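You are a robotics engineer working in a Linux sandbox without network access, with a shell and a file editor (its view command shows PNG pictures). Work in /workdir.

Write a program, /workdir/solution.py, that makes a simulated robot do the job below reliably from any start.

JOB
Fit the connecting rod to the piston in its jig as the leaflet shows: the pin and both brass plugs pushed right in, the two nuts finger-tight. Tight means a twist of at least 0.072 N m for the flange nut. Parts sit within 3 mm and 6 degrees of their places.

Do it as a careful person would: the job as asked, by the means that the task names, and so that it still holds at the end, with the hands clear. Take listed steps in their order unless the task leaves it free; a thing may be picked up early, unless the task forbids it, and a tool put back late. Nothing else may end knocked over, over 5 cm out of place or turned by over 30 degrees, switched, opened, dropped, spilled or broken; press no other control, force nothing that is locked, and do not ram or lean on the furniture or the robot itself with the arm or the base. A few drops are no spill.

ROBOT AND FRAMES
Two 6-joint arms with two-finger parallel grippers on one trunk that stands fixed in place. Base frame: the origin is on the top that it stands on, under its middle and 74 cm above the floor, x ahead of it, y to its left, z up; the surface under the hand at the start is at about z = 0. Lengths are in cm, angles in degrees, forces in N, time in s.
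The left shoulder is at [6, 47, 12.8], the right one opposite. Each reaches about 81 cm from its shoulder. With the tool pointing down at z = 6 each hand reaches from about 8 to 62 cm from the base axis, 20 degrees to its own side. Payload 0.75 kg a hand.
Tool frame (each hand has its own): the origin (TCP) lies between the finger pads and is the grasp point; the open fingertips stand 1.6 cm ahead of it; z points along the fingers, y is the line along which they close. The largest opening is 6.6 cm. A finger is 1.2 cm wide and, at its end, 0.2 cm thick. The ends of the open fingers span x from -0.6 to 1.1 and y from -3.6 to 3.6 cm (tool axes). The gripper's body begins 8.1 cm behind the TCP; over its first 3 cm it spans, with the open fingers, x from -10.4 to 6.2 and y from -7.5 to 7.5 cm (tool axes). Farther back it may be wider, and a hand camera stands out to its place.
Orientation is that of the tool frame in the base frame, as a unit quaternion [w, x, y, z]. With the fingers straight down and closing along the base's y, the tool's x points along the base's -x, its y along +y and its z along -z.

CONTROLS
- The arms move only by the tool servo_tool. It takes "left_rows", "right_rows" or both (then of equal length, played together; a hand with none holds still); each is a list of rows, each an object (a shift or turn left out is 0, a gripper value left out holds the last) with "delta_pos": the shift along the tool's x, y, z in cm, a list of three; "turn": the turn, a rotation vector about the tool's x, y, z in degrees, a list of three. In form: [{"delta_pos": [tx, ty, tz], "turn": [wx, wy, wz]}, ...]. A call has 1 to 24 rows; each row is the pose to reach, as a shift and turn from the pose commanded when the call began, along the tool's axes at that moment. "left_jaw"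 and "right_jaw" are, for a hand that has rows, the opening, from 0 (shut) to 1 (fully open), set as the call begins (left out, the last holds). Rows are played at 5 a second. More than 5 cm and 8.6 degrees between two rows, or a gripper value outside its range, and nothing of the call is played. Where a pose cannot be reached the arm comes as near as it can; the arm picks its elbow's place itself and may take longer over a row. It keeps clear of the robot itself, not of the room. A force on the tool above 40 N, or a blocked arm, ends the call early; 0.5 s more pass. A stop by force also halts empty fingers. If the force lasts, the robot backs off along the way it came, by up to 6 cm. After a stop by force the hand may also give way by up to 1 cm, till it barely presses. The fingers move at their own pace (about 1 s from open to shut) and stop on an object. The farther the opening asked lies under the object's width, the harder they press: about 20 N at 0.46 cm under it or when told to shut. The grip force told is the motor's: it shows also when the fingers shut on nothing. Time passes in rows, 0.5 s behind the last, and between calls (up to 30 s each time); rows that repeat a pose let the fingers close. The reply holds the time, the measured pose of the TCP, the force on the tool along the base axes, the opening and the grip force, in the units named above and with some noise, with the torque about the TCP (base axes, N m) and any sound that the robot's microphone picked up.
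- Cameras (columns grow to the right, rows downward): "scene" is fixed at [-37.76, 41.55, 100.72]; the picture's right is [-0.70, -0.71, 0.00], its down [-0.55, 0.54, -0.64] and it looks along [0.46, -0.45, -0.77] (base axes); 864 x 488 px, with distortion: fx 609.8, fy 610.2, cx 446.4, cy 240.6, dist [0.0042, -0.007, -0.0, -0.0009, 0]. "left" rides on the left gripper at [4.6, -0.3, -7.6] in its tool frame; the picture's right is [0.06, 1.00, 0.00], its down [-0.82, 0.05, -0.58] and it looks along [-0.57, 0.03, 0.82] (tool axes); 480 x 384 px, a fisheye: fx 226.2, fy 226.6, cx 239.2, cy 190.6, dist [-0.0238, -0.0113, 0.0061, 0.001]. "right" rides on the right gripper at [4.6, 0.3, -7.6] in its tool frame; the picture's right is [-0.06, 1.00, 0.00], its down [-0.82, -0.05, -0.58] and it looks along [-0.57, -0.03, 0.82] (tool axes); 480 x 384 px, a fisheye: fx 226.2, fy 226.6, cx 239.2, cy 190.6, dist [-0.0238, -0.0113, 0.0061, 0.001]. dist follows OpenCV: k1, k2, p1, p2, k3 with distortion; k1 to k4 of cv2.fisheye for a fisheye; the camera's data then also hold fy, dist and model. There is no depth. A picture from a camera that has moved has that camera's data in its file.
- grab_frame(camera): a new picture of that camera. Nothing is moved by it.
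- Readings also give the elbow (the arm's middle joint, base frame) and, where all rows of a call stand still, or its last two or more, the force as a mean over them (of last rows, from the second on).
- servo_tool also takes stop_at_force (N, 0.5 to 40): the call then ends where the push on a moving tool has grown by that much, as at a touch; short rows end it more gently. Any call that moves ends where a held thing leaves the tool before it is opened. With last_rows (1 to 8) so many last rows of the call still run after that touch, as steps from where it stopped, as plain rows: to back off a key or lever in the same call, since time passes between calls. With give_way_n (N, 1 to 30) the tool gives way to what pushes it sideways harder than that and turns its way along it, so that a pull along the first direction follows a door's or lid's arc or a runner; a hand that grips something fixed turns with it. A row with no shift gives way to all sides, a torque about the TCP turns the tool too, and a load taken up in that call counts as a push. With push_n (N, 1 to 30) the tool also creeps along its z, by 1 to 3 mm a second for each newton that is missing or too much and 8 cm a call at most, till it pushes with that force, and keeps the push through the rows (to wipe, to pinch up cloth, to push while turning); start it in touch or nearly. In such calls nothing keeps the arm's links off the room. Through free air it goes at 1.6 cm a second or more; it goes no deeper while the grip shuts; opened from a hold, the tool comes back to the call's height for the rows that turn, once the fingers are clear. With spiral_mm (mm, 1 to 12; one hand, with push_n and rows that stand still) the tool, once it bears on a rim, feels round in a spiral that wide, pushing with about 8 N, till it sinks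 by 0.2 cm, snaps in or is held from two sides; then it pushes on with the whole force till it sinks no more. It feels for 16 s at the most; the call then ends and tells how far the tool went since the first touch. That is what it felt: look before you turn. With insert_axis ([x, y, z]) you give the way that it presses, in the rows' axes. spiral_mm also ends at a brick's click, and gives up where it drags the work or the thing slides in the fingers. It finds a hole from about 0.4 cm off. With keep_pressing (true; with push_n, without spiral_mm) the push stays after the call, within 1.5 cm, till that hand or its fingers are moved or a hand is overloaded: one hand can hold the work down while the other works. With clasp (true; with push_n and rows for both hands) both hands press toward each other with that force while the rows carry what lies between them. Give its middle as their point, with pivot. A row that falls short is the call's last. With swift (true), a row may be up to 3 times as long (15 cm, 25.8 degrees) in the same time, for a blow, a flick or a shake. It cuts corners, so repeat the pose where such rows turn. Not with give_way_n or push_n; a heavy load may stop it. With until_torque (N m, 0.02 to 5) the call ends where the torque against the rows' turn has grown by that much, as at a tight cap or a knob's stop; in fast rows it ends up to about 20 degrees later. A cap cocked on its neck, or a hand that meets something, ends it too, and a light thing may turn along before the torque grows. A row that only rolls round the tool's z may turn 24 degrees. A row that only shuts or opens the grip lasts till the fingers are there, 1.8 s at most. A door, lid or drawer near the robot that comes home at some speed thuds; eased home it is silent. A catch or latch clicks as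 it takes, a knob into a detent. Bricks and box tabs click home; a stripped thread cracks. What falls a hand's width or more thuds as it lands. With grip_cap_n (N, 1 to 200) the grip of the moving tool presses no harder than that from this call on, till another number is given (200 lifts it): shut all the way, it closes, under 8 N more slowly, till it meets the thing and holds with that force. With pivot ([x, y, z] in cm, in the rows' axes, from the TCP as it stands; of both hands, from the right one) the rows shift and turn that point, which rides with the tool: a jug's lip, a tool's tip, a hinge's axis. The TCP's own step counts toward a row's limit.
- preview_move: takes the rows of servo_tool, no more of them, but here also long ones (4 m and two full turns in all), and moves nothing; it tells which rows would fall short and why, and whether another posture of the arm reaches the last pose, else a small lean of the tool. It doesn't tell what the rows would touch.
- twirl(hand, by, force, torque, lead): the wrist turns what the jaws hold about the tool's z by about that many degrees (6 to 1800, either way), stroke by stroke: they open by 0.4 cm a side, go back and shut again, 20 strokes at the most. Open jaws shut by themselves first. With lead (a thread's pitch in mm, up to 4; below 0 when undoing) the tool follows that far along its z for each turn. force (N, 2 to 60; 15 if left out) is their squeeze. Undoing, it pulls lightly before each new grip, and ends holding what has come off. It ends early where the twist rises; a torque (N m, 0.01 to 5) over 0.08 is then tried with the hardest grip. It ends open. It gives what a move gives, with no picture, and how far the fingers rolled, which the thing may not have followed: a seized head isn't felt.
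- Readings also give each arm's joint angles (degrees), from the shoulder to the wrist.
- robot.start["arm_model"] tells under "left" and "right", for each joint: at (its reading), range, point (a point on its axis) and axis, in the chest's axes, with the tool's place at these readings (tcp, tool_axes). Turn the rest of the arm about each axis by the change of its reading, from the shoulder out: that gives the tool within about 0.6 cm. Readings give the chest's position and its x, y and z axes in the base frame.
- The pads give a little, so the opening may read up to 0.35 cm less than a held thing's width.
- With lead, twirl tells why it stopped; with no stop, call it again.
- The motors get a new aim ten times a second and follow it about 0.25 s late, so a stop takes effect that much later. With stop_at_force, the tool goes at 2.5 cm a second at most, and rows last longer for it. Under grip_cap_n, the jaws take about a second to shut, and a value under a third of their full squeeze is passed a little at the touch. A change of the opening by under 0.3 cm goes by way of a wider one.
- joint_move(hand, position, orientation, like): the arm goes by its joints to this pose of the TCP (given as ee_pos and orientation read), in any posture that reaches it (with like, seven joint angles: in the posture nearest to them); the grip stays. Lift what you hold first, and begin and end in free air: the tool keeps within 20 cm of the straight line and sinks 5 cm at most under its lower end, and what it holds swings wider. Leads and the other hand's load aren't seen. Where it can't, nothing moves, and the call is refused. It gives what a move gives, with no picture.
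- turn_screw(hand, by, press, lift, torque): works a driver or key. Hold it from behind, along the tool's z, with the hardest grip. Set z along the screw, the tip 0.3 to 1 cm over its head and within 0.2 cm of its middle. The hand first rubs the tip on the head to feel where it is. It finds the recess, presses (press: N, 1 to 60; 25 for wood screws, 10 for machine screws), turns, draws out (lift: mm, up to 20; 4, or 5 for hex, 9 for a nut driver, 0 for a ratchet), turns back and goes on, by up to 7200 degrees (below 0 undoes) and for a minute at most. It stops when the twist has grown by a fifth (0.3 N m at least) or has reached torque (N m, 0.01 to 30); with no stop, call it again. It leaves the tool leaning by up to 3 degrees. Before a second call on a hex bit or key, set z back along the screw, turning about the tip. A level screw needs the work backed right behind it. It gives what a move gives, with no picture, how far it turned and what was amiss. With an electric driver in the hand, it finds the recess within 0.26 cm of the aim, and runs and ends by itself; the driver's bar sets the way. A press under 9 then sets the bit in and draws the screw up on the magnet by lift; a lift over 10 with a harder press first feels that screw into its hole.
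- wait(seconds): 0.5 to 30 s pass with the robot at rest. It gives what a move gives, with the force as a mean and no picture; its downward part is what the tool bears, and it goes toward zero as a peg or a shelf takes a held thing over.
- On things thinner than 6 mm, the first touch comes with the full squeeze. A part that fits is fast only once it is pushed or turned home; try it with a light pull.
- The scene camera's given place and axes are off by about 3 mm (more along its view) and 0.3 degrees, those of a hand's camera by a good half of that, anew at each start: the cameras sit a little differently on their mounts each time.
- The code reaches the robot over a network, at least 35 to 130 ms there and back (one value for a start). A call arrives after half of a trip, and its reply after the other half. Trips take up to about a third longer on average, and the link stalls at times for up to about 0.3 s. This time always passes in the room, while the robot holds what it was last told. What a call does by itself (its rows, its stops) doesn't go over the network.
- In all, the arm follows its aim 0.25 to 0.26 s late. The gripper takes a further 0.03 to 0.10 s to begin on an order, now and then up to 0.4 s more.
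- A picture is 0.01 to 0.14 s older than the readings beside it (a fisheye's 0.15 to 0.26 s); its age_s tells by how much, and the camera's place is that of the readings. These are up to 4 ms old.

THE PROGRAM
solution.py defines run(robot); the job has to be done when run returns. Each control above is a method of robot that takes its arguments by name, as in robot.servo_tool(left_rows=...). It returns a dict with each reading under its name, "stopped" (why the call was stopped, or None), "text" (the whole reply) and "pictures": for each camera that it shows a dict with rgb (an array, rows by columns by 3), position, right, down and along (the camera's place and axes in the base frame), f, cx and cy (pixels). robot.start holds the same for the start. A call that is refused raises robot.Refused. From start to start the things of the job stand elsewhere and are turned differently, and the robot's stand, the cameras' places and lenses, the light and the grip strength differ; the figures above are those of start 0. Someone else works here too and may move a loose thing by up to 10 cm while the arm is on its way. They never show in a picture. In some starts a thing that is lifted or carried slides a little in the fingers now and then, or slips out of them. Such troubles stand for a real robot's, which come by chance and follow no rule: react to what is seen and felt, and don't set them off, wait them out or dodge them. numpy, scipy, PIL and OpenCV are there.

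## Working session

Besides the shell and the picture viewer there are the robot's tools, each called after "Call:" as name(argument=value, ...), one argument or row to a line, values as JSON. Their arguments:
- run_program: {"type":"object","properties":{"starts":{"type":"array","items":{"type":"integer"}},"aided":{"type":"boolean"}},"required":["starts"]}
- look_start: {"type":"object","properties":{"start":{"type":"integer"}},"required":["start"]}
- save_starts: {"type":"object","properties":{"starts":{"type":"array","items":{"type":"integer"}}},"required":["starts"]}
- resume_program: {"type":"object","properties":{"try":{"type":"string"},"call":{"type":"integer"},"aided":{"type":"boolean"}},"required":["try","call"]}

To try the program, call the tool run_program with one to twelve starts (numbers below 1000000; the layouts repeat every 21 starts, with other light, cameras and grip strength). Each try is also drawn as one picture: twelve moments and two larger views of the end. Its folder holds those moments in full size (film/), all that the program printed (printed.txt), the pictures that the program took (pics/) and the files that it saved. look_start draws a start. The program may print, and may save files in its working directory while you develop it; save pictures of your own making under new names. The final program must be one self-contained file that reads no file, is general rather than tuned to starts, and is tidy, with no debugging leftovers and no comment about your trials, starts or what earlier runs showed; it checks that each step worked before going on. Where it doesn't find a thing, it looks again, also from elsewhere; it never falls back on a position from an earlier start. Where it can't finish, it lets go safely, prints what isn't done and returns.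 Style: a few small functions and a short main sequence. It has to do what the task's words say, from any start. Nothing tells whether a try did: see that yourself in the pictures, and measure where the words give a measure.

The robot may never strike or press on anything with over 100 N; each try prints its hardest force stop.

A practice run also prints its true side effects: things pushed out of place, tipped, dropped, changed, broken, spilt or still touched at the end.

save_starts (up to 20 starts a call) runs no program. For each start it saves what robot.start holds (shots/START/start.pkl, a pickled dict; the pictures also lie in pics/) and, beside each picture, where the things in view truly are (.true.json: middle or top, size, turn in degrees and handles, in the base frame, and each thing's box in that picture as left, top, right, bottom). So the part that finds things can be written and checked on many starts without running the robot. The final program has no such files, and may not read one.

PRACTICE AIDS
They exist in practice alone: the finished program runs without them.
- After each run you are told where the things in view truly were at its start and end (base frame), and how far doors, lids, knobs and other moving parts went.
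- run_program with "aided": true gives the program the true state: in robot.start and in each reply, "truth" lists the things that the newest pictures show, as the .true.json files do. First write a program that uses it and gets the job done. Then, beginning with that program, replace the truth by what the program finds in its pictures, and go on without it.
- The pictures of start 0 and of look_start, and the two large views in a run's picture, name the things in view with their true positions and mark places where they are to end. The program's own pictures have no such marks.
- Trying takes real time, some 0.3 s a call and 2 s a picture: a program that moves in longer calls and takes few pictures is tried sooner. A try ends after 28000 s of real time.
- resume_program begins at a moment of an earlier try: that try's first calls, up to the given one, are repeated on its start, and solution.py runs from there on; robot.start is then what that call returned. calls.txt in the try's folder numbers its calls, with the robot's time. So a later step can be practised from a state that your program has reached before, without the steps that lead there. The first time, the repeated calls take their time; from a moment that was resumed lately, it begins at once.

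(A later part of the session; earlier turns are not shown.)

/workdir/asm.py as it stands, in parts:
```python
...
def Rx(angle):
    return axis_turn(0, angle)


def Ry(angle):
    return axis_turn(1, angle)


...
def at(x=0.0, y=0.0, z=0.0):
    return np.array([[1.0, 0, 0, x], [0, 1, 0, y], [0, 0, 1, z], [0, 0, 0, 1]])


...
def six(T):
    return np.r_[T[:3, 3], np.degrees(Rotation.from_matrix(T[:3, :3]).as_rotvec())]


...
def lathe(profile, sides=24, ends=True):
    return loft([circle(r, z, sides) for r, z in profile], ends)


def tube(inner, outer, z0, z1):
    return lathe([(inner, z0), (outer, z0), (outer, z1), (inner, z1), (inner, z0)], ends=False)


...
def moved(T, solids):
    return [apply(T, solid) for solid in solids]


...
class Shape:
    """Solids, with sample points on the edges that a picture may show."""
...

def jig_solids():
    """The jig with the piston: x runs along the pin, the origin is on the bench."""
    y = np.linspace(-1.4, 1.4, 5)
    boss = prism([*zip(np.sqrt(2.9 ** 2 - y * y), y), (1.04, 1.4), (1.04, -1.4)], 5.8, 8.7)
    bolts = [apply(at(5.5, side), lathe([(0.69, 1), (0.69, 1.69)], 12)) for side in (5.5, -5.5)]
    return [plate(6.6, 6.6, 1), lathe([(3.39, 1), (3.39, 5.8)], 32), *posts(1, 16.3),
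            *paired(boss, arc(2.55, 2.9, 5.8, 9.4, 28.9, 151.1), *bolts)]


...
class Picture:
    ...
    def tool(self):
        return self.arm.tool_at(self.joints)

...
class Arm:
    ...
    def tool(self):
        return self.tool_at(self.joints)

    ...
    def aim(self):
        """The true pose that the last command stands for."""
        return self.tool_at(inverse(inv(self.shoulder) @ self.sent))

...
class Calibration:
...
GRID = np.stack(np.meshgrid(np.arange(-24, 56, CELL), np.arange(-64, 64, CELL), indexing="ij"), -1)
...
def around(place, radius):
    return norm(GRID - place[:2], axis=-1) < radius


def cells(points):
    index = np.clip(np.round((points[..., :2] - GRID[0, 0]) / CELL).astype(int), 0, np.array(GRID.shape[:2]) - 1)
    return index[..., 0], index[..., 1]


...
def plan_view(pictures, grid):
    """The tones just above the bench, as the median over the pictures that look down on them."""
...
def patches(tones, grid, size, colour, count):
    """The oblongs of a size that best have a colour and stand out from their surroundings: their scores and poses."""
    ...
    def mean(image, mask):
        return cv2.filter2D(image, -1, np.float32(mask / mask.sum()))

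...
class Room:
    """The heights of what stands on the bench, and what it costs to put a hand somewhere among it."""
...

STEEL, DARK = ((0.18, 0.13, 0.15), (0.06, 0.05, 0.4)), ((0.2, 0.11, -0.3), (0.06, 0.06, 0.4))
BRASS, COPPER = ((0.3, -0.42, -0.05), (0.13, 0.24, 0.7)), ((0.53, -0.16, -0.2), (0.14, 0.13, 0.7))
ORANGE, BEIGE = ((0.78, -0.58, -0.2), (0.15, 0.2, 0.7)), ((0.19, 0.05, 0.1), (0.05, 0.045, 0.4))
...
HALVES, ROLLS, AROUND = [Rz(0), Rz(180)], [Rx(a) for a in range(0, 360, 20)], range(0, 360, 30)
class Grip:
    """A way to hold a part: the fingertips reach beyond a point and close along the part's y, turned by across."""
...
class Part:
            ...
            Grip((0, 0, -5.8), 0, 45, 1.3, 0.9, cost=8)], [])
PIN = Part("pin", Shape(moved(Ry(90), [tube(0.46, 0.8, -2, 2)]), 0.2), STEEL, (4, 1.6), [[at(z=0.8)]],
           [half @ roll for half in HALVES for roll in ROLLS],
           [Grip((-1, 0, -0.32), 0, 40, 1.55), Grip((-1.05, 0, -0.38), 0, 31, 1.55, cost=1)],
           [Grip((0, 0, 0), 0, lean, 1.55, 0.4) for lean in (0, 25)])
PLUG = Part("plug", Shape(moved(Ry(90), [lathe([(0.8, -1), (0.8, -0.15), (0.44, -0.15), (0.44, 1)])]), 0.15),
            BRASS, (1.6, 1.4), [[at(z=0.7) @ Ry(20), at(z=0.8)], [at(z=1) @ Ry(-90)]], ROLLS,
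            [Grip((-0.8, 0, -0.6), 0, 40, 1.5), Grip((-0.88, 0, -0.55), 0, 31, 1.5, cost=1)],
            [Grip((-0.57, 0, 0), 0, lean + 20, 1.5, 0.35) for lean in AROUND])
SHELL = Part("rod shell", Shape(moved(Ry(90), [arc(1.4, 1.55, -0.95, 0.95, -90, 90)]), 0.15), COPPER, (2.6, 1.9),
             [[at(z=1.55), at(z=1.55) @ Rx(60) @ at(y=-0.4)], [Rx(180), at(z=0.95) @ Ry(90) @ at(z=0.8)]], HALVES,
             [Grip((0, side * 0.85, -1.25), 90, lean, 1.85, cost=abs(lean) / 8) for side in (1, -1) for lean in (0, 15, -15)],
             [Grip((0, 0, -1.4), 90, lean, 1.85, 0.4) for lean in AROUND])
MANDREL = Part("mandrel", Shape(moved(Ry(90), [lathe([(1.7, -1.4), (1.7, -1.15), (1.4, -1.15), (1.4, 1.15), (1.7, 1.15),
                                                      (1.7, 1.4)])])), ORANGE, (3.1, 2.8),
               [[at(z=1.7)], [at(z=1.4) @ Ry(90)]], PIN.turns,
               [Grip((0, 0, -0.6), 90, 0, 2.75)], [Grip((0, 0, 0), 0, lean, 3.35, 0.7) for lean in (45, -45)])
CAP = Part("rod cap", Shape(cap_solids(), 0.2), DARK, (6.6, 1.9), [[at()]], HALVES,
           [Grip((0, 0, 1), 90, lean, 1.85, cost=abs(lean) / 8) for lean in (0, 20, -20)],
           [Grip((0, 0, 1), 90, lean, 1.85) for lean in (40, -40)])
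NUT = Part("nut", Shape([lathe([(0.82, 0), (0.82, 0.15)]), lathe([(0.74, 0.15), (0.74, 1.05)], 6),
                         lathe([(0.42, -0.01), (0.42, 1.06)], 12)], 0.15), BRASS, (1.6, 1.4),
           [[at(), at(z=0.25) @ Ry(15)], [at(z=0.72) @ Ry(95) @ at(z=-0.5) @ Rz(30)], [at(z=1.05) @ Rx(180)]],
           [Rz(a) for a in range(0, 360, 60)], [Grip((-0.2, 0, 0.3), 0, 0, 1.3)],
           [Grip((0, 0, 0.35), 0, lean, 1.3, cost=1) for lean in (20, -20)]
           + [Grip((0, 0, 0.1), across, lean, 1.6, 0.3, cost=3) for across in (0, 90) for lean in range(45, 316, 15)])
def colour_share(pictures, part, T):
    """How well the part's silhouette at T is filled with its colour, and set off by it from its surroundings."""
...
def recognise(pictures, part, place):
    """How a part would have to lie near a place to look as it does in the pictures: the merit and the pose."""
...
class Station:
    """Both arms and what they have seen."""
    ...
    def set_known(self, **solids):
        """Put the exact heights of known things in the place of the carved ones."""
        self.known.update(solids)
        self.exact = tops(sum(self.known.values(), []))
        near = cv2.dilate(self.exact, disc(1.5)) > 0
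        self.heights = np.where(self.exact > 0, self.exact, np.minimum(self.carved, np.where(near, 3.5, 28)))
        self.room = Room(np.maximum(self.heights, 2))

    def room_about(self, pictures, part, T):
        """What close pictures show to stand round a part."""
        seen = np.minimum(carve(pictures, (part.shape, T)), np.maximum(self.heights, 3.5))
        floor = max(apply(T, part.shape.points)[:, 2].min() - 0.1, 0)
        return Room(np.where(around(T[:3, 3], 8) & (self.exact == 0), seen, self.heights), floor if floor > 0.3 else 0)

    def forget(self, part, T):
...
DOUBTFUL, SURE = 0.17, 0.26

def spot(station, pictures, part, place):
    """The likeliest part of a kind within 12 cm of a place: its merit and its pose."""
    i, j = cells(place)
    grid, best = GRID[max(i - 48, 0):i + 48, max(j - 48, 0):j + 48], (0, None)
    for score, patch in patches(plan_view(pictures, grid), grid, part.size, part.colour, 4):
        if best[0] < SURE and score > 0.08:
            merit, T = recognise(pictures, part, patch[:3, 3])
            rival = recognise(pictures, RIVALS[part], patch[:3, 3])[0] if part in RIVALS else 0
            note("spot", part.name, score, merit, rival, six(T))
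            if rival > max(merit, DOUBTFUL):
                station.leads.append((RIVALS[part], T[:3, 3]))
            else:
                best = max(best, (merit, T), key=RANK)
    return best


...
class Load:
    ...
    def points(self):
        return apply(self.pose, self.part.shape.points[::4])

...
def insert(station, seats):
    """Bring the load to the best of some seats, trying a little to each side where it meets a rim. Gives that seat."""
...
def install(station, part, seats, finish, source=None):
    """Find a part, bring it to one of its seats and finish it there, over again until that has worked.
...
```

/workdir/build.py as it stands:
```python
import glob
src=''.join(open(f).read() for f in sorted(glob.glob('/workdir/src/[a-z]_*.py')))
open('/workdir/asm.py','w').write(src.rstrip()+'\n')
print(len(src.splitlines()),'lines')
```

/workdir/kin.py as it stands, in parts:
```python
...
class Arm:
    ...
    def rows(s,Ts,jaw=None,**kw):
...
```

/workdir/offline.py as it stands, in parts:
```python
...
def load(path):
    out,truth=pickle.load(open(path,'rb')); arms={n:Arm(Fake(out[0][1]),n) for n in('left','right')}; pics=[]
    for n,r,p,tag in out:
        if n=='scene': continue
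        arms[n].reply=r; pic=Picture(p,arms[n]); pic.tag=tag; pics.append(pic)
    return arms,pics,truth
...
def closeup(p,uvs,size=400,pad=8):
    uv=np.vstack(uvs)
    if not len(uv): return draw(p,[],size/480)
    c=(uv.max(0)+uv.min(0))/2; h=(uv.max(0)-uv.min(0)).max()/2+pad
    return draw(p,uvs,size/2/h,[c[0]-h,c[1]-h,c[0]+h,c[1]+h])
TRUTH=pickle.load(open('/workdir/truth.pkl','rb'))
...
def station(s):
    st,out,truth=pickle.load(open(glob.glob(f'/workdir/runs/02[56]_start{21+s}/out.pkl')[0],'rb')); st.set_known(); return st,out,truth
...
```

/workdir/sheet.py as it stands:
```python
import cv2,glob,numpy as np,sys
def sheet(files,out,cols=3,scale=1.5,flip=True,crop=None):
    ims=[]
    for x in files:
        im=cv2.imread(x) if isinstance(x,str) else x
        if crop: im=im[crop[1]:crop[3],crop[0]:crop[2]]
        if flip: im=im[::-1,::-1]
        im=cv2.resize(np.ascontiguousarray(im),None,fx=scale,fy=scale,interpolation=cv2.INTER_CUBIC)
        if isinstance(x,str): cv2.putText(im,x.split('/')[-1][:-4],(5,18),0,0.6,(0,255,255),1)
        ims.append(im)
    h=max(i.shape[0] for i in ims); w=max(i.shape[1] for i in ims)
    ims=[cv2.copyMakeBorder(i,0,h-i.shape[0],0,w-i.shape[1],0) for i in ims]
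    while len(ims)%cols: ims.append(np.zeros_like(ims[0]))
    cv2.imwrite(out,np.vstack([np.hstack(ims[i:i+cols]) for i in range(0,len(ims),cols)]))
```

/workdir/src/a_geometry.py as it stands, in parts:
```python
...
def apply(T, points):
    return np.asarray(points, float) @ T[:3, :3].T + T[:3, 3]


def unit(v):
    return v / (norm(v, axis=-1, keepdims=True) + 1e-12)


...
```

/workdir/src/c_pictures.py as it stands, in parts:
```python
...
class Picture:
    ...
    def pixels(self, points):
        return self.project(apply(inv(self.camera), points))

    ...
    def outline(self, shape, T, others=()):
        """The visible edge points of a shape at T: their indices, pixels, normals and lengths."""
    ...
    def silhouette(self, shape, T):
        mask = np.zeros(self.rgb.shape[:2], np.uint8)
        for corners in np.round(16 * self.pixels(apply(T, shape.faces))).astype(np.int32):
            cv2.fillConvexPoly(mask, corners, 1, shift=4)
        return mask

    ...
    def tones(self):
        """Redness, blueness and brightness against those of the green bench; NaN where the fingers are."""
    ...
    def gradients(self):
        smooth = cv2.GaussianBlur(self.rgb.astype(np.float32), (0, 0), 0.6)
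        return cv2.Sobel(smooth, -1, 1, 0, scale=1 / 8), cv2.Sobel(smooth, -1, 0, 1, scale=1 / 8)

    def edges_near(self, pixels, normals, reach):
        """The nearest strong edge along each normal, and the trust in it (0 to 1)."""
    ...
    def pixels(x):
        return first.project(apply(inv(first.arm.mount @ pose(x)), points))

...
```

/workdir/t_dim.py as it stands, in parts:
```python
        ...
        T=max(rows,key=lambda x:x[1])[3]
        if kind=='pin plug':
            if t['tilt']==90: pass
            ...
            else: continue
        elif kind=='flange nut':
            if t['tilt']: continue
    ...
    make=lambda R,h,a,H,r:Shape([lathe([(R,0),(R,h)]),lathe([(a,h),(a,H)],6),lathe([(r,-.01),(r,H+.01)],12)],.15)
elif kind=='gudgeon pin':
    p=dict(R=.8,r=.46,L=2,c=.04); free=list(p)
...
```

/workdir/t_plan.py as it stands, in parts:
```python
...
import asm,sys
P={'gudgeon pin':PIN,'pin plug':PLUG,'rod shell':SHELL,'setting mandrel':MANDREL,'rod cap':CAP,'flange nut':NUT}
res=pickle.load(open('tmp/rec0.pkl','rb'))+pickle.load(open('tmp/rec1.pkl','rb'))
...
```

View /workdir/tmp/a.png

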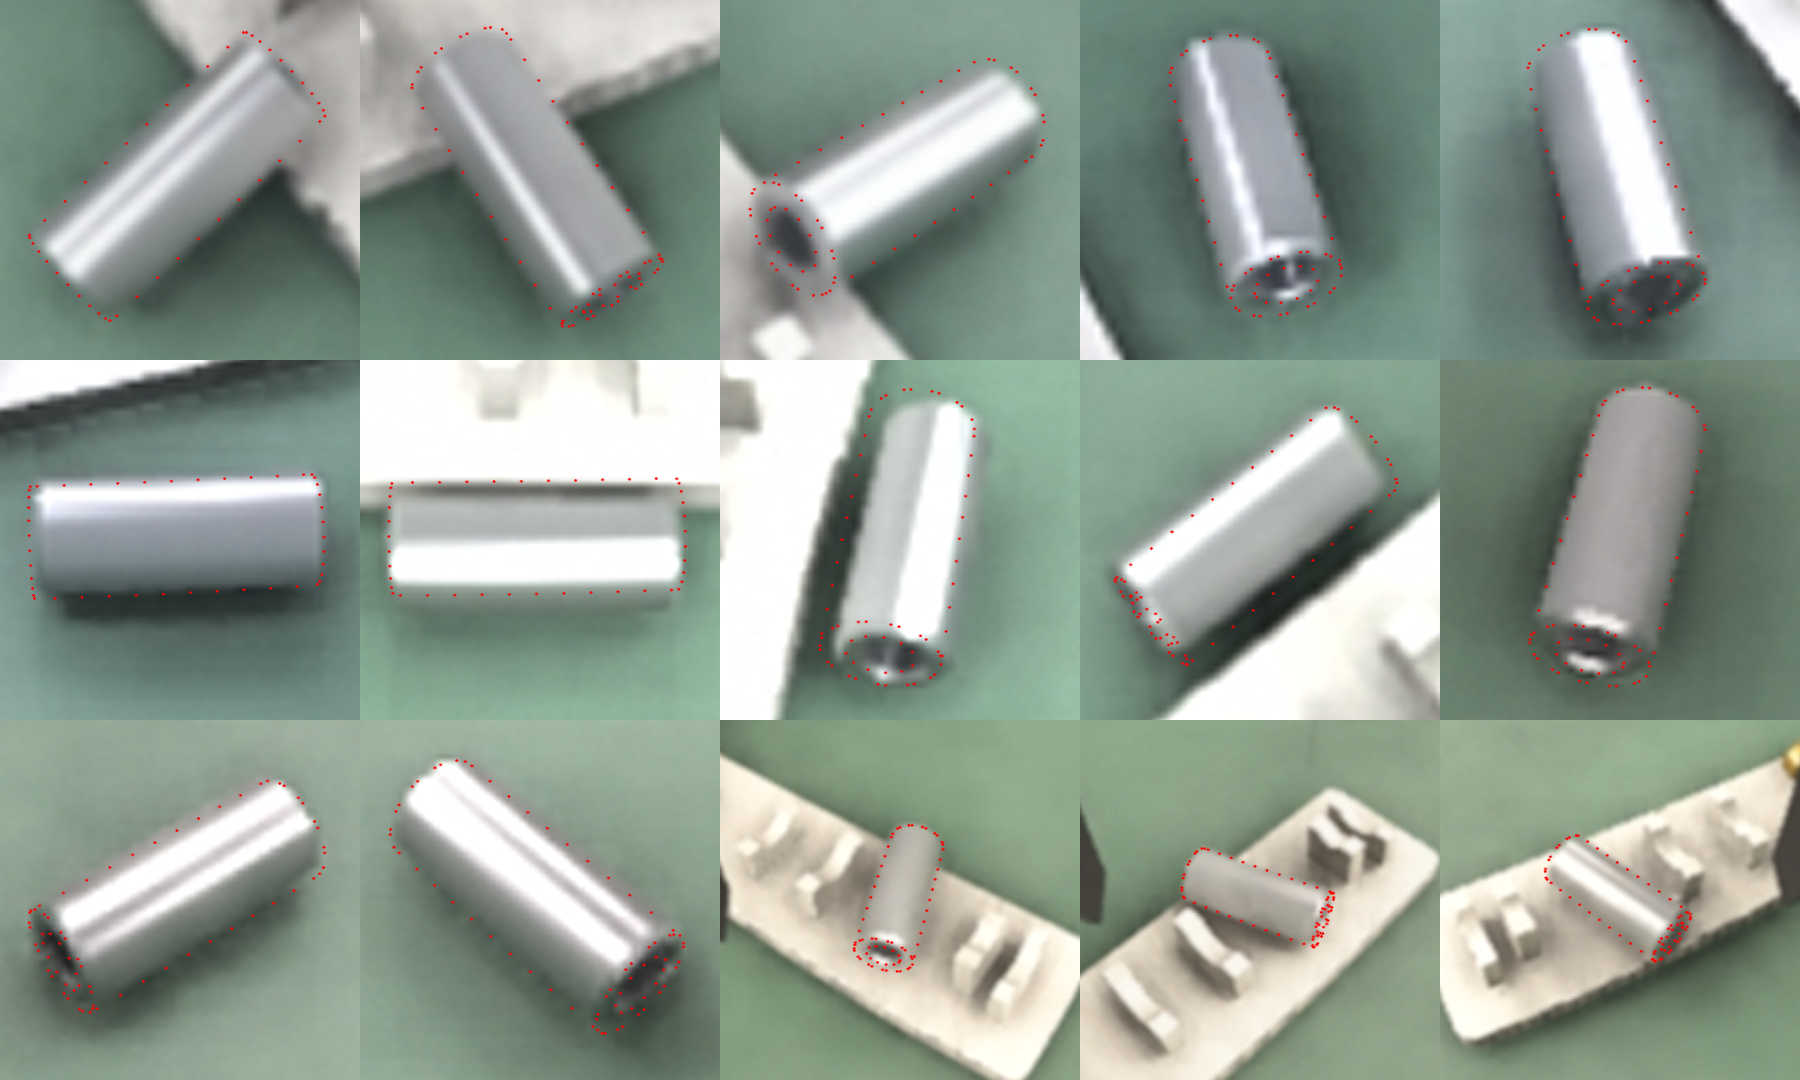

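```bash
cd /workdir && cat > ed.py <<'E'
def sub(f,a,b):
    import glob
    f=glob.glob(f'/workdir/src/{f}_*.py')[0]
    s=open(f).read(); assert s.count(a)>=1,(f,a); open(f,'w').write(s.replace(a,b,1))
E
python - <<'E'
from ed import sub
sub('g','''PIN = Part("pin", Shape(moved(Ry(90), [tube(0.46, 0.8, -2, 2)]), 0.2), STEEL, (4, 1.6), [[at(z=0.8)]],
           [half''','''PIN = Part("pin", spindle((0.42, -2), (0.66, -2), (0.76, -1.88), (0.76, 1.88), (0.66, 2), (0.42, 2), (0.42, -2), ends=False),
           STEEL, (4, 1.6), [[at(z=0.77)]], [half''')
sub('g','''PLUG = Part("plug", Shape(moved(Ry(90), [lathe([(0.8, -1), (0.8, -0.15), (0.44, -0.15), (0.44, 1)])]), 0.15),
            BRASS, (1.6, 1.4), [[at(z=0.7) @ Ry(20), at(z=0.8)]''','''PLUG = Part("plug", spindle((0.61, -1), (0.77, -0.83), (0.77, -0.24), (0.4, -0.24), (0.4, 1)),
            BRASS, (1.6, 1.4), [[at(z=0.68) @ Ry(20), at(z=0.8)]''')
sub('g','''[Grip((-0.57, 0, 0), 0, lean + 20, 1.5, 0.35) for lean in AROUND])''','''[Grip((-0.57, 0, 0), 0, lean + 20, 1.5, 0.35) for lean in AROUND]
            + [Grip((-0.5, 0, 0), 0, lean, 1.5, 0.05, cost=3) for lean in range(-150, -29, 10)])''')
sub('g','''Shape(moved(Ry(90), [lathe([(1.7, -1.4), (1.7, -1.15), (1.4, -1.15), (1.4, 1.15), (1.7, 1.15),
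                                                      (1.7, 1.4)])])), ORANGE, (3.1, 2.8),
               [[''','''spindle((1.7, -1.4), (1.7, -1.15), (1.4, -1.15), (1.4, 1.15), (1.7, 1.15), (1.7, 1.4)),
               ORANGE, (3.1, 2.8), [[''')
sub('g','''lathe([(0.82, 0), (0.82, 0.15)]), lathe([(0.74, 0.15), (0.74, 1.05)], 6),
                         lathe([(0.42, -0.01), (0.42, 1.06)], 12)]''','''lathe([(0.84, 0), (0.84, 0.13)]), lathe([(0.75, 0.13), (0.75, 1)], 6),
                         lathe([(0.43, -0.01), (0.43, 1.01)], 12)]''')
sub('g','at(z=1.05) @ Rx(180)','at(z=1) @ Rx(180)')
sub('b','''def jig_solids():''','''def spindle(*profile, ends=True):
    """The shape of a part that is turned about x."""
    return Shape(moved(Ry(90), [lathe(profile, ends=ends)]), 0.2)


def jig_solids():''')
sub('h','''        floor = max(apply(T, part.shape.points)[:, 2].min() - 0.1, 0)
        return Room(np.where(around(T[:3, 3], 8) & (self.exact == 0), seen, self.heights), floor if floor > 0.3 else 0)
''','''        floor = apply(T, part.shape.points)[:, 2].min()
        return Room(np.where(around(T[:3, 3], 8) & (self.exact == 0), seen, self.heights), floor)
''')
E
python build.py; cat > tmp/d.py <<'E'
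import sys; sys.path.insert(0,'/workdir')
from offline import *
P={'gudgeon pin':PIN,'pin plug':PLUG,'rod shell':SHELL,'setting mandrel':MANDREL,'rod cap':CAP,'flange nut':NUT}
for s in range(20):
    st,out,_=station(s); row=[]
    for name,part in P.items():
        c=patches(st.plan,GRID,part.size,part.colour,8); ts=[t for t in TRUTH[s] if t['name']==name]
        r=[next((f'{k}:{sc:.2f}' for k,(sc,T) in enumerate(c) if norm(T[:2,3]-t['centre'][:2])<1.8),'MISS') for t in ts]
        row.append(f"{name[-4:]} {','.join(r)}")
    print(s,' | '.join(row))
st,out,_=station(1)
for name,t,pics in out[1:]:
    if name=='gudgeon pin':
        c=np.array(t['centre']); i,j=cells(c); grid=GRID[max(i-48,0):i+48,max(j-48,0):j+48]
        for sc,T in patches(plan_view(pics,grid),grid,PIN.size,PIN.colour,10): print(sc,T[:2,3]-c[:2],recognise(pics,PIN,T[:3,3])[0])
E
python tmp/d.py
```

```text
1385 lines
0  pin 0:0.50 | plug 2:0.70,3:0.57 | hell 0:0.57 | drel 0:0.83 |  cap 0:0.50 |  nut 1:0.72,0:0.73
1  pin MISS | plug 3:0.48,2:0.52 | hell 0:0.74 | drel 0:0.43 |  cap 0:0.42 |  nut 0:0.72,1:0.72
2  pin 0:0.52 | plug 3:0.61,0:0.69 | hell 0:0.43 | drel 0:0.35 |  cap 0:0.47 |  nut 2:0.65,1:0.65
3  pin 0:0.59 | plug 1:0.74,2:0.71 | hell 0:0.74 | drel 0:0.74 |  cap 0:0.46 |  nut 0:0.75,3:0.71
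4  pin 0:0.41 | plug 1:0.75,0:0.77 | hell 0:0.72 | drel 0:0.29 |  cap 0:0.44 |  nut 2:0.75,3:0.74
5  pin 0:0.43 | plug 2:0.59,0:0.71 | hell 0:0.74 | drel 0:0.76 |  cap 0:0.44 |  nut 3:0.59,1:0.65
6  pin 0:0.52 | plug 2:0.68,3:0.68 | hell 0:0.60 | drel 0:0.79 |  cap 0:0.45 |  nut 0:0.74,1:0.70
7  pin 1:0.41 | plug 2:0.66,0:0.73 | hell 0:0.74 | drel 0:0.82 |  cap 0:0.43 |  nut 1:0.71,3:0.61
8  pin 2:0.35 | plug 1:0.74,3:0.54 | hell 0:0.65 | drel 0:0.80 |  cap 0:0.47 |  nut 0:0.78,2:0.73
9  pin 0:0.57 | plug 0:0.77,1:0.73 | hell 0:0.72 | drel 0:0.78 |  cap 0:0.40 |  nut 3:0.69,2:0.72
10  pin 0:0.61 | plug 0:0.74,3:0.44 | hell 0:0.76 | drel 0:0.74 |  cap 0:0.54 |  nut 1:0.73,2:0.69
11  pin 3:0.39 | plug 3:0.59,0:0.77 | hell 0:0.68 | drel 0:0.69 |  cap 0:0.44 |  nut 1:0.76,2:0.72
12  pin 0:0.41 | plug 0:0.76,3:0.69 | hell 0:0.66 | drel 0:0.75 |  cap 0:0.51 |  nut 2:0.71,1:0.73
13  pin 0:0.58 | plug 1:0.70,3:0.65 | hell 0:0.53 | drel 0:0.83 |  cap 0:0.51 |  nut 0:0.71,2:0.67
14  pin MISS | plug 2:0.74,1:0.75 | hell 0:0.67 | drel 0:0.74 |  cap 0:0.52 |  nut 0:0.77,3:0.66
15  pin 0:0.49 | plug 2:0.72,0:0.74 | hell 0:0.64 | drel 0:0.69 |  cap 0:0.46 |  nut 1:0.73,3:0.67
16  pin 0:0.55 | plug 1:0.69,3:0.67 | hell 0:0.61 | drel 0:0.73 |  cap 0:0.41 |  nut 2:0.68,0:0.77
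17  pin 0:0.62 | plug 2:0.65,3:0.44 | hell 0:0.73 | drel 0:0.80 |  cap 0:0.41 |  nut 0:0.70,1:0.67
18  pin 0:0.48 | plug 1:0.73,0:0.73 | hell 0:0.79 | drel 0:0.82 |  cap 0:0.44 |  nut 3:0.70,2:0.70
19  pin 0:0.61 | plug 0:0.76,3:0.47 | hell 0:0.64 | drel 0:0.87 |  cap 0:0.48 |  nut 2:0.76,1:0.76
0.40657598 [-5.  -9.6] 0.16337204877856035
0.34701496 [-7.25 -7.1 ] 0.10923794619872494
0.34502313 [-6.25 -5.85] 0.2245027070361266
0.32365912 [2.5 3.4] 0.20682391874701594
0.31322595 [-2.75 -6.85] 0.19084598149092138
0.30398172 [-5.   -6.35] 0.15990030991952187
0.27712533 [-3.5 -8.1] 0.16258063795422906
0.2547885 [-6.5  -9.35] 0.1631564181555275
0.25109822 [-5.   -4.85] 0.21504972449864518
0.22462201 [-6.  -7.6] 0.11543494949757513
```

```bash
cd /workdir && cat > t_pin.py <<'E'
from offline import *
import sys
res=[]
for s in eval(sys.argv[1]):
    st,out,_=station(s); t=[t for t in TRUTH[s] if t['name']=='gudgeon pin'][0]; h=[t for t in TRUTH[s] if t['name']=='pin holder'][0]
    pics=[o[2] for o in out if o[0]=='gudgeon pin'][0]
    c=np.array(t['centre']); i,j=cells(c); grid=GRID[max(i-48,0):i+48,max(j-48,0):j+48]; rows=[]; t0=time.process_time()
    for k,(sc,P) in enumerate(patches(plan_view(pics,grid),grid,PIN.size,PIN.colour,24)):
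        if sc<.08: break
        m,T=recognise(pics,PIN,P[:3,3]); rows.append((k,sc,m,colour_share(pics,PIN,T),norm(T[:2,3]-c[:2]),T))
    res.append((s,rows))
    tr=[r for r in rows if r[4]<1]; fa=sorted([r for r in rows if r[4]>1.6],key=lambda r:-r[2])
    f=lambda r:f"k{r[0]} p{r[1]:.2f} m{r[2]:.2f} e{r[2]/r[3]**.5:.2f} c{r[3]:.2f}"
    print(s,len(rows),f"{time.process_time()-t0:.0f}s TRUE",f(tr[0]) if tr else None,'FALSE',' | '.join(f(r) for r in fa[:2]),flush=True)
pickle.dump(res,open(f'tmp/pin{sys.argv[2]}.pkl','wb'))
E
(python t_pin.py 'range(0,20,2)' 0 > tmp/p0.txt 2>&1 & python t_pin.py 'range(1,20,2)' 1 > tmp/p1.txt 2>&1; wait); cat tmp/p0.txt tmp/p1.txt
```

```text
0 14 9s TRUE k0 p0.54 m0.33 e0.44 c0.54 FALSE k9 p0.13 m0.23 e0.36 c0.39 | k11 p0.11 m0.21 e0.38 c0.31
2 24 15s TRUE k0 p0.58 m0.35 e0.47 c0.56 FALSE k18 p0.15 m0.24 e0.40 c0.38 | k9 p0.18 m0.24 e0.35 c0.47
4 24 14s TRUE k0 p0.58 m0.36 e0.46 c0.62 FALSE k16 p0.17 m0.29 e0.40 c0.52 | k21 p0.13 m0.28 e0.40 c0.48
6 19 10s TRUE k0 p0.53 m0.37 e0.50 c0.56 FALSE k7 p0.14 m0.30 e0.47 c0.42 | k15 p0.10 m0.25 e0.38 c0.44
8 24 14s TRUE k0 p0.46 m0.34 e0.44 c0.61 FALSE k19 p0.14 m0.24 e0.38 c0.39 | k13 p0.15 m0.24 e0.38 c0.39
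10 24 15s TRUE k0 p0.70 m0.37 e0.46 c0.65 FALSE k21 p0.13 m0.24 e0.39 c0.38 | k11 p0.16 m0.20 e0.34 c0.35
12 24 15s TRUE k0 p0.43 m0.28 e0.37 c0.54 FALSE k22 p0.13 m0.27 e0.45 c0.36 | k3 p0.19 m0.23 e0.38 c0.35
14 24 16s TRUE k1 p0.28 m0.37 e0.53 c0.50 FALSE k17 p0.16 m0.24 e0.42 c0.31 | k5 p0.23 m0.22 e0.32 c0.45
16 24 15s TRUE k0 p0.58 m0.37 e0.49 c0.57 FALSE k20 p0.13 m0.27 e0.45 c0.37 | k5 p0.18 m0.27 e0.44 c0.37
18 24 16s TRUE k0 p0.64 m0.38 e0.48 c0.63 FALSE k20 p0.15 m0.28 e0.44 c0.39 | k22 p0.14 m0.26 e0.41 c0.40
1 24 14s TRUE k13 p0.17 m0.32 e0.42 c0.58 FALSE k14 p0.17 m0.24 e0.33 c0.51 | k2 p0.35 m0.22 e0.36 c0.38
3 24 14s TRUE k0 p0.59 m0.41 e0.55 c0.55 FALSE k5 p0.20 m0.23 e0.33 c0.49 | k10 p0.18 m0.23 e0.37 c0.38
5 24 14s TRUE k0 p0.56 m0.36 e0.48 c0.57 FALSE k11 p0.20 m0.21 e0.35 c0.38 | k15 p0.14 m0.21 e0.34 c0.40
7 24 14s TRUE k0 p0.44 m0.31 e0.41 c0.56 FALSE k6 p0.19 m0.25 e0.38 c0.44 | k12 p0.19 m0.25 e0.37 c0.44
9 24 14s TRUE k0 p0.55 m0.37 e0.49 c0.56 FALSE k12 p0.14 m0.28 e0.43 c0.42 | k13 p0.14 m0.25 e0.39 c0.42
11 24 15s TRUE k0 p0.44 m0.30 e0.43 c0.51 FALSE k19 p0.18 m0.28 e0.39 c0.50 | k20 p0.18 m0.28 e0.39 c0.50
13 24 15s TRUE k0 p0.51 m0.43 e0.57 c0.58 FALSE k13 p0.20 m0.26 e0.39 c0.46 | k1 p0.31 m0.26 e0.39 c0.46
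15 24 15s TRUE k0 p0.54 m0.33 e0.46 c0.53 FALSE k14 p0.17 m0.26 e0.41 c0.40 | k6 p0.19 m0.25 e0.39 c0.40
17 24 15s TRUE k0 p0.57 m0.44 e0.56 c0.63 FALSE k18 p0.17 m0.28 e0.43 c0.43 | k19 p0.16 m0.24 e0.37 c0.41
Traceback (most recent call last):
  File "/workdir/t_pin.py", line 5, in <module>
    st,out,_=station(s); t=[t for t in TRUTH[s] if t['name']=='gudgeon pin'][0]; h=[t for t in TRUTH[s] if t['name']=='pin holder'][0]
                                                                                   ~~~~~~~~~~~~~~~~~~~~~~~~~~~~~~~~~~~~~~~~~~~~~~~~^^^
IndexError: list index out of range
```

```bash
cd /workdir && cat > tmp/d.py <<'E'
import sys; sys.path.insert(0,'/workdir')
from offline import *
res=pickle.load(open('tmp/pin0.pkl','rb')); ims=[]
for s,rows in res:
    if s not in (4,6,12,16,18,2): continue
    st,out,_=station(s); pics=[o[2] for o in out if o[0]=='gudgeon pin'][0]
    fa=sorted([r for r in rows if r[4]>1.6],key=lambda r:-r[2])[0]; print(s,six(fa[5]))
    for p in pics: ims.append(closeup(p,[p.outline(PIN.shape,fa[5])[1][::2]],300,20))
sheet(ims,'tmp/a.png',6,1,False)
E
python tmp/d.py
```

```text
2 [ 20.03 -43.02   0.39   0.08   0.08 -89.78]
4 [  1.76  24.47   0.45  -4.54 -20.7   91.98]
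6 [10.64 17.65  0.71 -0.01 -0.07 -8.32]
12 [  11.07   26.08    0.51   19.7   -22.87 -154.06]
16 [ 18.48 -35.41   0.81 -20.27  -2.09  17.63]
18 [ 22.86 -27.98   0.34   0.3   -0.01 179.91]
```

View /workdir/tmp/a.png

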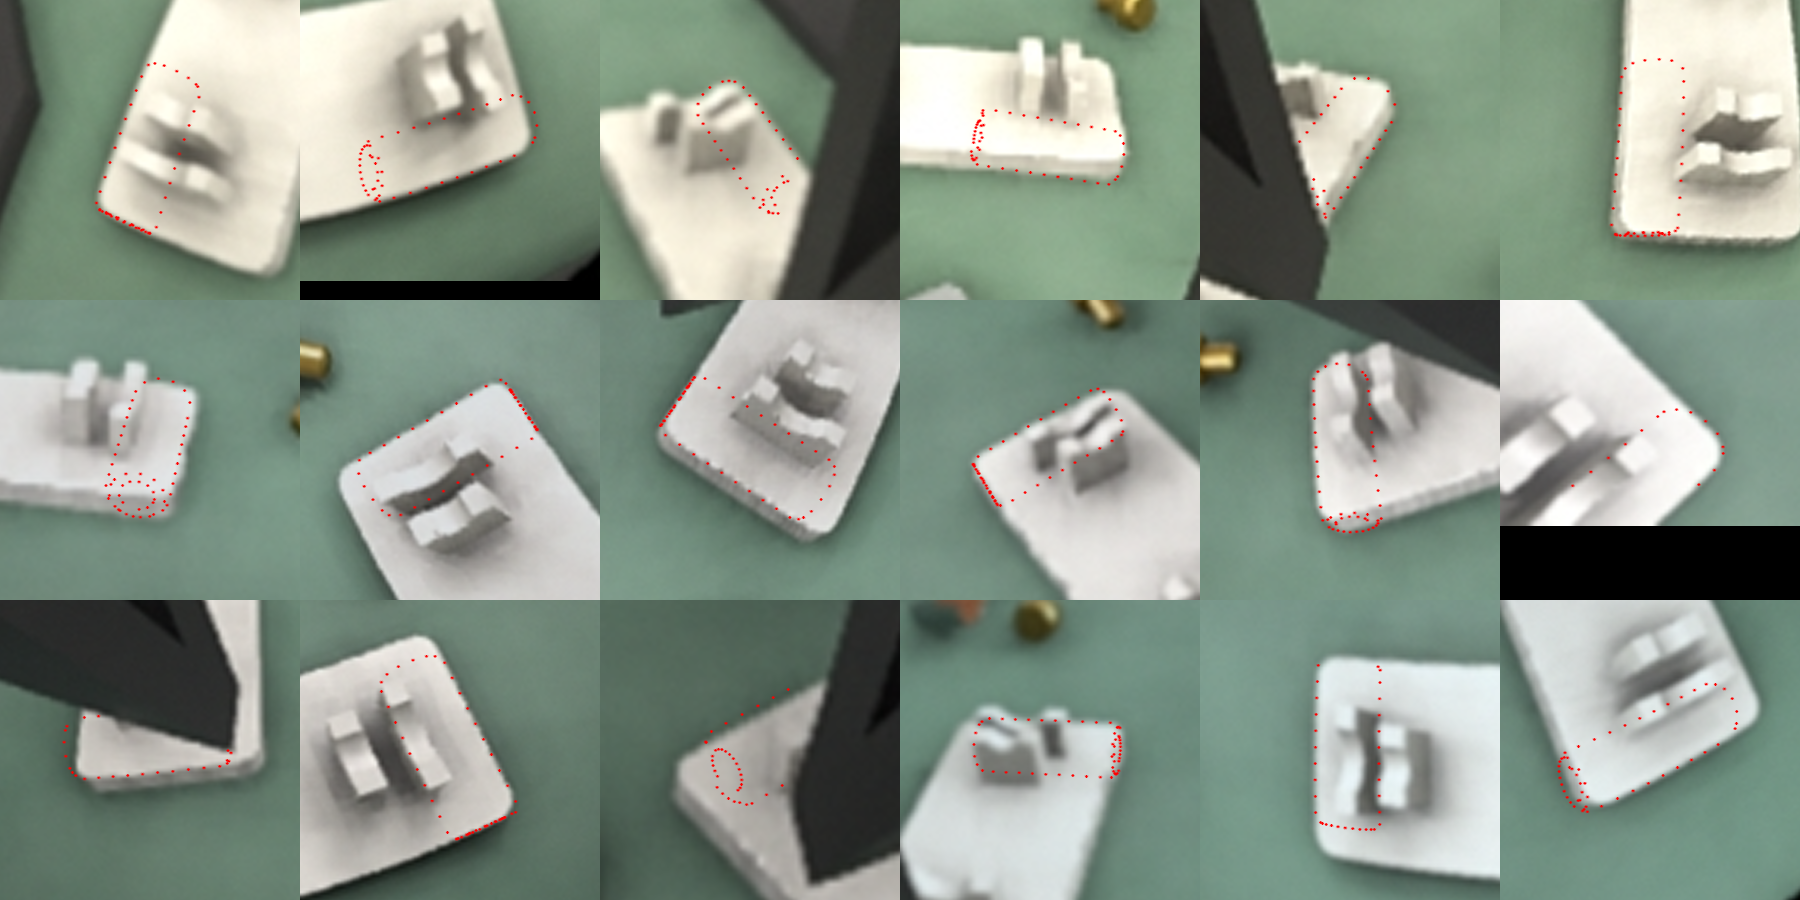

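```bash
cd /workdir && cat > tmp/d.py <<'E'
import sys; sys.path.insert(0,'/workdir')
from offline import *
res=pickle.load(open('tmp/pin0.pkl','rb'))
st,out,_=station(1); pics=[o[2] for o in out if o[0]=='gudgeon pin'][0]; c=np.array([26.5,-33.4,1.5]); i,j=cells(c); grid=GRID[max(i-48,0):i+48,max(j-48,0):j+48]; rows=[]
for k,(sc,P) in enumerate(patches(plan_view(pics,grid),grid,PIN.size,PIN.colour,24)):
    m,T=recognise(pics,PIN,P[:3,3]); rows.append((k,sc,m,colour_share(pics,PIN,T),norm(T[:2,3]-c[:2]),T))
res.append((1,rows))
def sectors(p,T,n=6):
    inside=p.silhouette(PIN.shape,T); v,u=np.nonzero(inside)
    if len(u)<20: return None
    xy=np.c_[u,v]; m=xy.mean(0); w,V=np.linalg.eigh(np.cov(xy.T))
    def sec(mask):
        v,u=np.nonzero(mask); d=(np.c_[u,v]-m)@V/np.sqrt(w); return p.tones()[v,u],np.round(np.arctan2(d[:,1],d[:,0])*n/2/np.pi).astype(int)%n
    a,sa=sec(inside-cv2.erode(inside,np.ones((9,9)))); b,sb=sec(cv2.dilate(inside,np.ones((7,7)))-cv2.dilate(inside,np.ones((3,3))))
    out=[]
    for k in range(n):
        A,B=a[sa==k],b[sb==k]; A=A[np.isfinite(A[:,0])]; B=B[np.isfinite(B[:,0])]
        if len(A) and len(B): d=(np.median(A,0)-np.median(B,0))**2@[100,100,8]; out.append(d/(1+d))
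    return out
def esec(p,T,n=4):
    i,px,nm,L=p.outline(PIN.shape,T)
    if len(i)<20: return None
    f,tr=p.edges_near(px,nm,2); sup=tr*np.exp(-((f-px)**2).sum(1)/3); m=px.mean(0); w,V=np.linalg.eigh(np.cov(px.T)); d=(px-m)@V/np.sqrt(w); s=np.round(np.arctan2(d[:,1],d[:,0])*n/2/np.pi).astype(int)%n
    return [sup[s==k]@L[s==k]/(L[s==k].sum()+1) for k in range(n)]
for s,rows in res:
    st,out,_=station(s); pics=[o[2] for o in out if o[0]=='gudgeon pin'][0]; R=[]
    for r in rows:
        if 1<r[4]<1.6: continue
        B=np.mean([min(x) if x else 0 for x in [sectors(p,r[5],4) for p in pics]]); B6=np.mean([min(x) if x else 0 for x in [sectors(p,r[5],6) for p in pics]])
        A=np.mean([min(x) if x else 0 for x in [esec(p,r[5]) for p in pics]])
        R.append((r[4]<1,r[2],A,B,B6,r[2]*B**.5,r[2]*A**.5))
    R=np.array(R); print(s,'true',R[R[:,0]==1][:,1:].max(0),'false',R[R[:,0]==0][:,1:].max(0))
E
python tmp/d.py
```

```text
0 true [0.33 0.34 0.58 0.53 0.24 0.19] false [0.23 0.27 0.02 0.07 0.03 0.1 ]
2 true [0.35 0.47 0.67 0.6  0.29 0.24] false [0.24 0.22 0.13 0.13 0.06 0.1 ]
4 true [0.36 0.32 0.69 0.69 0.3  0.2 ] false [0.29 0.33 0.3  0.29 0.15 0.16]
6 true [0.37 0.37 0.62 0.63 0.29 0.23] false [0.3  0.24 0.2  0.3  0.07 0.15]
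8 true [0.35 0.42 0.25 0.2  0.17 0.22] false [0.24 0.33 0.22 0.22 0.11 0.14]
10 true [0.37 0.41 0.73 0.7  0.32 0.24] false [0.24 0.27 0.22 0.28 0.1  0.13]
12 true [0.28 0.31 0.15 0.11 0.11 0.15] false [0.27 0.3  0.34 0.17 0.16 0.15]
14 true [0.41 0.54 0.31 0.29 0.22 0.29] false [0.24 0.28 0.23 0.14 0.1  0.1 ]
16 true [0.37 0.41 0.64 0.66 0.3  0.24] false [0.27 0.26 0.26 0.3  0.08 0.14]
18 true [0.38 0.38 0.67 0.67 0.31 0.23] false [0.28 0.32 0.16 0.14 0.07 0.14]
1 true [0.32 0.34 0.15 0.13 0.12 0.19] false [0.24 0.29 0.16 0.17 0.09 0.1 ]
```

```bash
cd /workdir && sed -i "s/; h=\[t for t in TRUTH\[s\] if t\['name'\]=='pin holder'\]\[0\]//" t_pin.py && python t_pin.py 'range(1,20,2)' 1 | tail -1; cat > tmp/d.py <<'E'
import sys; sys.path.insert(0,'/workdir')
from offline import *
res=pickle.load(open('tmp/pin0.pkl','rb'))+pickle.load(open('tmp/pin1.pkl','rb'))
import copy
def along(p,T):
    inside=cv2.erode(p.silhouette(Shape(moved(Ry(90),[lathe([(.7,-1.5),(.7,1.5)])])),T),np.ones((3,3)))>0
    if inside.sum()<10: return 9
    d=unit(np.diff(p.pixels(apply(T,[[-1,0,0],[1,0,0]])),axis=0)[0]); gx,gy=p.gradients()
    return norm(gx[inside]*d[0]+gy[inside]*d[1],axis=1).mean(), norm(gx[inside]*d[1]-gy[inside]*d[0],axis=1).mean()
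tab=[]
for s,rows in res:
    st,out,_=station(s); pics=[o[2] for o in out if o[0]=='gudgeon pin'][0]; R=[]
    for r in rows:
        if 1<r[4]<1.6 or r[2]<.17: continue
        e=r[2]/r[3]**.5; row=[r[4]<1,r[2]]
        for col in (((0.18,0.13,0.1),(.06,.06,.22)),((0.18,0.13,0.05),(.06,.06,.28)),((0.18,0.13,0.0),(.06,.06,.2))):
            P=copy.copy(PIN); P.colour=col; row.append(e*colour_share(pics,P,r[5])**.5)
        g=np.array([along(p,r[5]) for p in pics if along(p,r[5])!=9]).mean(0); row+= [g[1]/(g[0]+.5)/10]
        R.append(row)
    R=np.array(R); print(s,'true',R[R[:,0]==1][:,1:].max(0),'false',R[R[:,0]==0][:,1:].max(0,initial=0))
E
python tmp/d.py
```

```text
19 24 13s TRUE k0 p0.62 m0.39 e0.49 c0.62 FALSE k17 p0.19 m0.26 e0.42 c0.38 | k14 p0.20 m0.25 e0.45 c0.30
0 true [0.33 0.3  0.31 0.27 0.6 ] false [0.23 0.2  0.21 0.17 0.41]
2 true [0.35 0.33 0.35 0.32 0.48] false [0.24 0.24 0.24 0.22 0.32]
4 true [0.36 0.33 0.35 0.31 0.51] false [0.29 0.24 0.25 0.19 0.2 ]
6 true [0.37 0.33 0.35 0.31 0.59] false [0.3  0.26 0.27 0.21 0.25]
8 true [0.35 0.33 0.33 0.31 0.82] false [0.24 0.2  0.21 0.16 0.2 ]
10 true [0.37 0.34 0.35 0.32 0.98] false [0.24 0.2  0.21 0.15 0.3 ]
12 true [0.28 0.25 0.26 0.23 0.6 ] false [0.27 0.22 0.23 0.17 0.23]
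14 true [0.41 0.36 0.38 0.35 0.66] false [0.24 0.2  0.21 0.19 0.15]
16 true [0.37 0.32 0.35 0.31 0.58] false [0.27 0.24 0.25 0.18 0.26]
18 true [0.38 0.33 0.35 0.31 0.84] false [0.28 0.24 0.24 0.21 0.23]
1 true [0.32 0.31 0.32 0.3  0.31] false [0.24 0.21 0.21 0.18 0.18]
3 true [0.41 0.37 0.39 0.36 1.19] false [0.23 0.23 0.23 0.23 0.19]
5 true [0.36 0.33 0.35 0.32 0.52] false [0.21 0.2  0.21 0.18 0.19]
7 true [0.31 0.28 0.29 0.26 0.8 ] false [0.25 0.22 0.23 0.19 0.18]
9 true [0.37 0.33 0.35 0.33 0.61] false [0.28 0.21 0.23 0.17 0.33]
11 true [0.3  0.28 0.29 0.26 0.71] false [0.28 0.24 0.25 0.18 0.25]
13 true [0.43 0.39 0.41 0.38 0.34] false [0.26 0.23 0.23 0.19 0.23]
15 true [0.33 0.29 0.31 0.28 0.56] false [0.26 0.2  0.21 0.16 0.11]
17 true [0.44 0.39 0.41 0.36 1.18] false [0.28 0.25 0.25 0.19 0.49]
19 true [0.41 0.39 0.4  0.36 0.64] false [0.26 0.23 0.23 0.18 0.14]
```

```bash
cd /workdir && python - <<'E'
from ed import sub
sub('g','STEEL, DARK = ((0.18, 0.13, 0.15), (0.06, 0.05, 0.4))','STEEL, DARK = ((0.18, 0.13, 0.03), (0.06, 0.06, 0.24))')
sub('i','''def spot(station''','''def stripes(pictures, T):
    """How far the shading of a pin at T runs along it, as that of a polished cylinder does (0 to 1)."""
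    sums = np.zeros(2)
    for picture in pictures:
        ends = picture.pixels(apply(T, [(-1.5, 0, 0), (1.5, 0, 0)]))
        inside = cv2.erode(picture.silhouette(PIN.shape, T), np.ones((7, 7))) > 0
        (c, s), (gx, gy) = unit(ends[1] - ends[0]), (g[inside] for g in picture.gradients())
        sums += norm(gx * s - gy * c, axis=1).sum(), (norm(gx * c + gy * s, axis=1) + 0.5).sum()
    return min(sums[0] / (4 * sums[1] + 1), 1)


def spot(station''')
sub('i','''part.colour, 4):
        if best[0] < SURE and score > 0.08:
            merit, T = recognise(pictures, part, patch[:3, 3])
''','''part.colour, 24 if part is PIN else 4):
        if best[0] < SURE and score > 0.12:
            merit, T = recognise(pictures, part, patch[:3, 3])
            merit *= np.sqrt(stripes(pictures, T)) if part is PIN else 1
''')
E
python build.py
cat > dev.py <<'E'
import sys; sys.path.insert(0,'/workdir')
import os; os.environ['OMP_NUM_THREADS']=os.environ['OPENBLAS_NUM_THREADS']='1'
import asm,pickle,time,traceback
from asm import *
np.set_printoptions(precision=2,suppress=True,linewidth=250)
NAMES={'connecting rod':'connecting rod','pin':'gudgeon pin','plug':'pin plug','rod shell':'rod shell','mandrel':'setting mandrel','rod cap':'rod cap','nut':'flange nut'}
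class Log:
    """wraps the robot: counts calls, logs to log.txt"""
    def __init__(s,robot,first=0):
        s.r=robot; s.start=robot.start; s.n=first; s.f=open('log.txt','w',buffering=1); s.Refused=robot.Refused; s.t=0; s.truth={}; s.fresh={}; s.station=None; s.npic=0
        asm.note=s.note; s.see(robot.start)
    def note(s,*a):
        a=list(a)
        if a[0] in('in hand','examine','last look','pushed','believed') and s.fresh:
            a+=['TRUE',s.tell(NAMES[a[1]])]
            if a[0]=='in hand': l=s.station.load; a+=['prior',apply(l.arm.tool@l.pose,(l.part.shape.points.max(0)+l.part.shape.points.min(0))/2)+s.offset()]
        print(f'[{s.n} {s.t:.0f}s]',*[round(float(x),2) if isinstance(x,(float,np.floating)) else x for x in a],file=s.f)
    def offset(s): return np.r_[np.array(s.truth['piston'][0]['centre'][:2])-s.station.jig[:2,3],0]
    def tell(s,n): return [(t['centre'],t['yaw'],t['tilt']) for t in s.fresh.get(n,[])]
    def see(s,r):
        if r.get('truth'):
            d={}
            for t in r['truth']: d.setdefault(t['name'],[]).append(t)
            s.truth.update(d); s.fresh=d
    def __getattr__(s,k):
        if k.startswith('__'): raise AttributeError(k)
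        def call(**kw):
            s.n+=1
            try: r=getattr(s.r,k)(**kw)
            except s.Refused as e: s.note('!! REFUSED',str(e)[:300]); raise
            s.t=r.get('time_s',s.t); s.see(r)
            if k!='grab_frame':
                ex=[l[:200] for l in r['text'].split('\n') if not l.startswith(('left_','right_','chest','time_s')) and 'joints allow' not in l]
                if ex or r['stopped']: s.note('!!',k,ex)
            return r
        return call
    def show(s,*names):
        s.fresh={}; s.grab_frame(camera='scene')
        for n in names: s.note('TRUTH',n,s.tell(n))
def state(a): return f"{a.name} p{a.tool[:3,3]} aim{a.aim[:3,3]-a.tool[:3,3]} gap {a.gap} grip {a.reply[a.name+'_grip_force']} F{a.reply.get(a.name+'_mean force',a.reply[a.name+'_force'])} T{a.reply[a.name+'_torque']}"
def drive(robot,resume=None):
    """Runs asm.run with logging and a checkpoint after each part; resume=(run folder, number of parts done)"""
    log=Log(robot); done=[]; install=asm.install; init=Station.__init__; old=None
    if resume:
        n,old,olddone=pickle.load(open(f'/workdir/runs/{resume[0]}/cp{resume[1]}.pkl','rb')); log.n=n
    def new_init(st,r):
        init(st,r); log.station=st
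        if old:
            st.__dict__.update({k:v for k,v in old.__dict__.items() if k!='refused'}); st.set_known(); st.leads=[]
            for a in st.arms: a.robot=r
    Station.__init__=new_init
    if old:
        real={k:getattr(Station,k) for k in('survey','calibrate','find_holder')}
        for k in real: setattr(Station,k,lambda st:old.holder_pose)
    def checkpoint(st):
        keep=st.refused,st.room; st.refused=st.room=None
        for a in st.arms: a.robot=None
        pickle.dump((log.n,st,done),open(f'cp{len(done)}.pkl','wb')); st.refused,st.room=keep
        for a in st.arms: a.robot=log
        log.note('CHECKPOINT',len(done),'cpu',time.process_time())
    def new_install(st,part,*a,**k):
        if old and len(done)<len(olddone): done.append(olddone[len(done)]); return done[-1]
        if old:
            for key,f in real.items(): setattr(Station,key,f)
        if not done: st.holder_pose=a[2] if len(a)>2 else None; log.note('cal',[x.error for x in st.arms],six(st.jig)); checkpoint(st)
        log.note('=== STEP',part.name); T=install(st,part,*a,**k); done.append(T); checkpoint(st); return T
    asm.install=new_install
    try: asm.run(log)
    except BaseException: log.note('CRASH',traceback.format_exc()); raise
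    log.note('END')
E
cat > solution.py <<'E'
import sys; sys.path.insert(0,'/workdir')
from dev import drive
def run(robot): drive(robot)
E
```

```text
1397 lines
```

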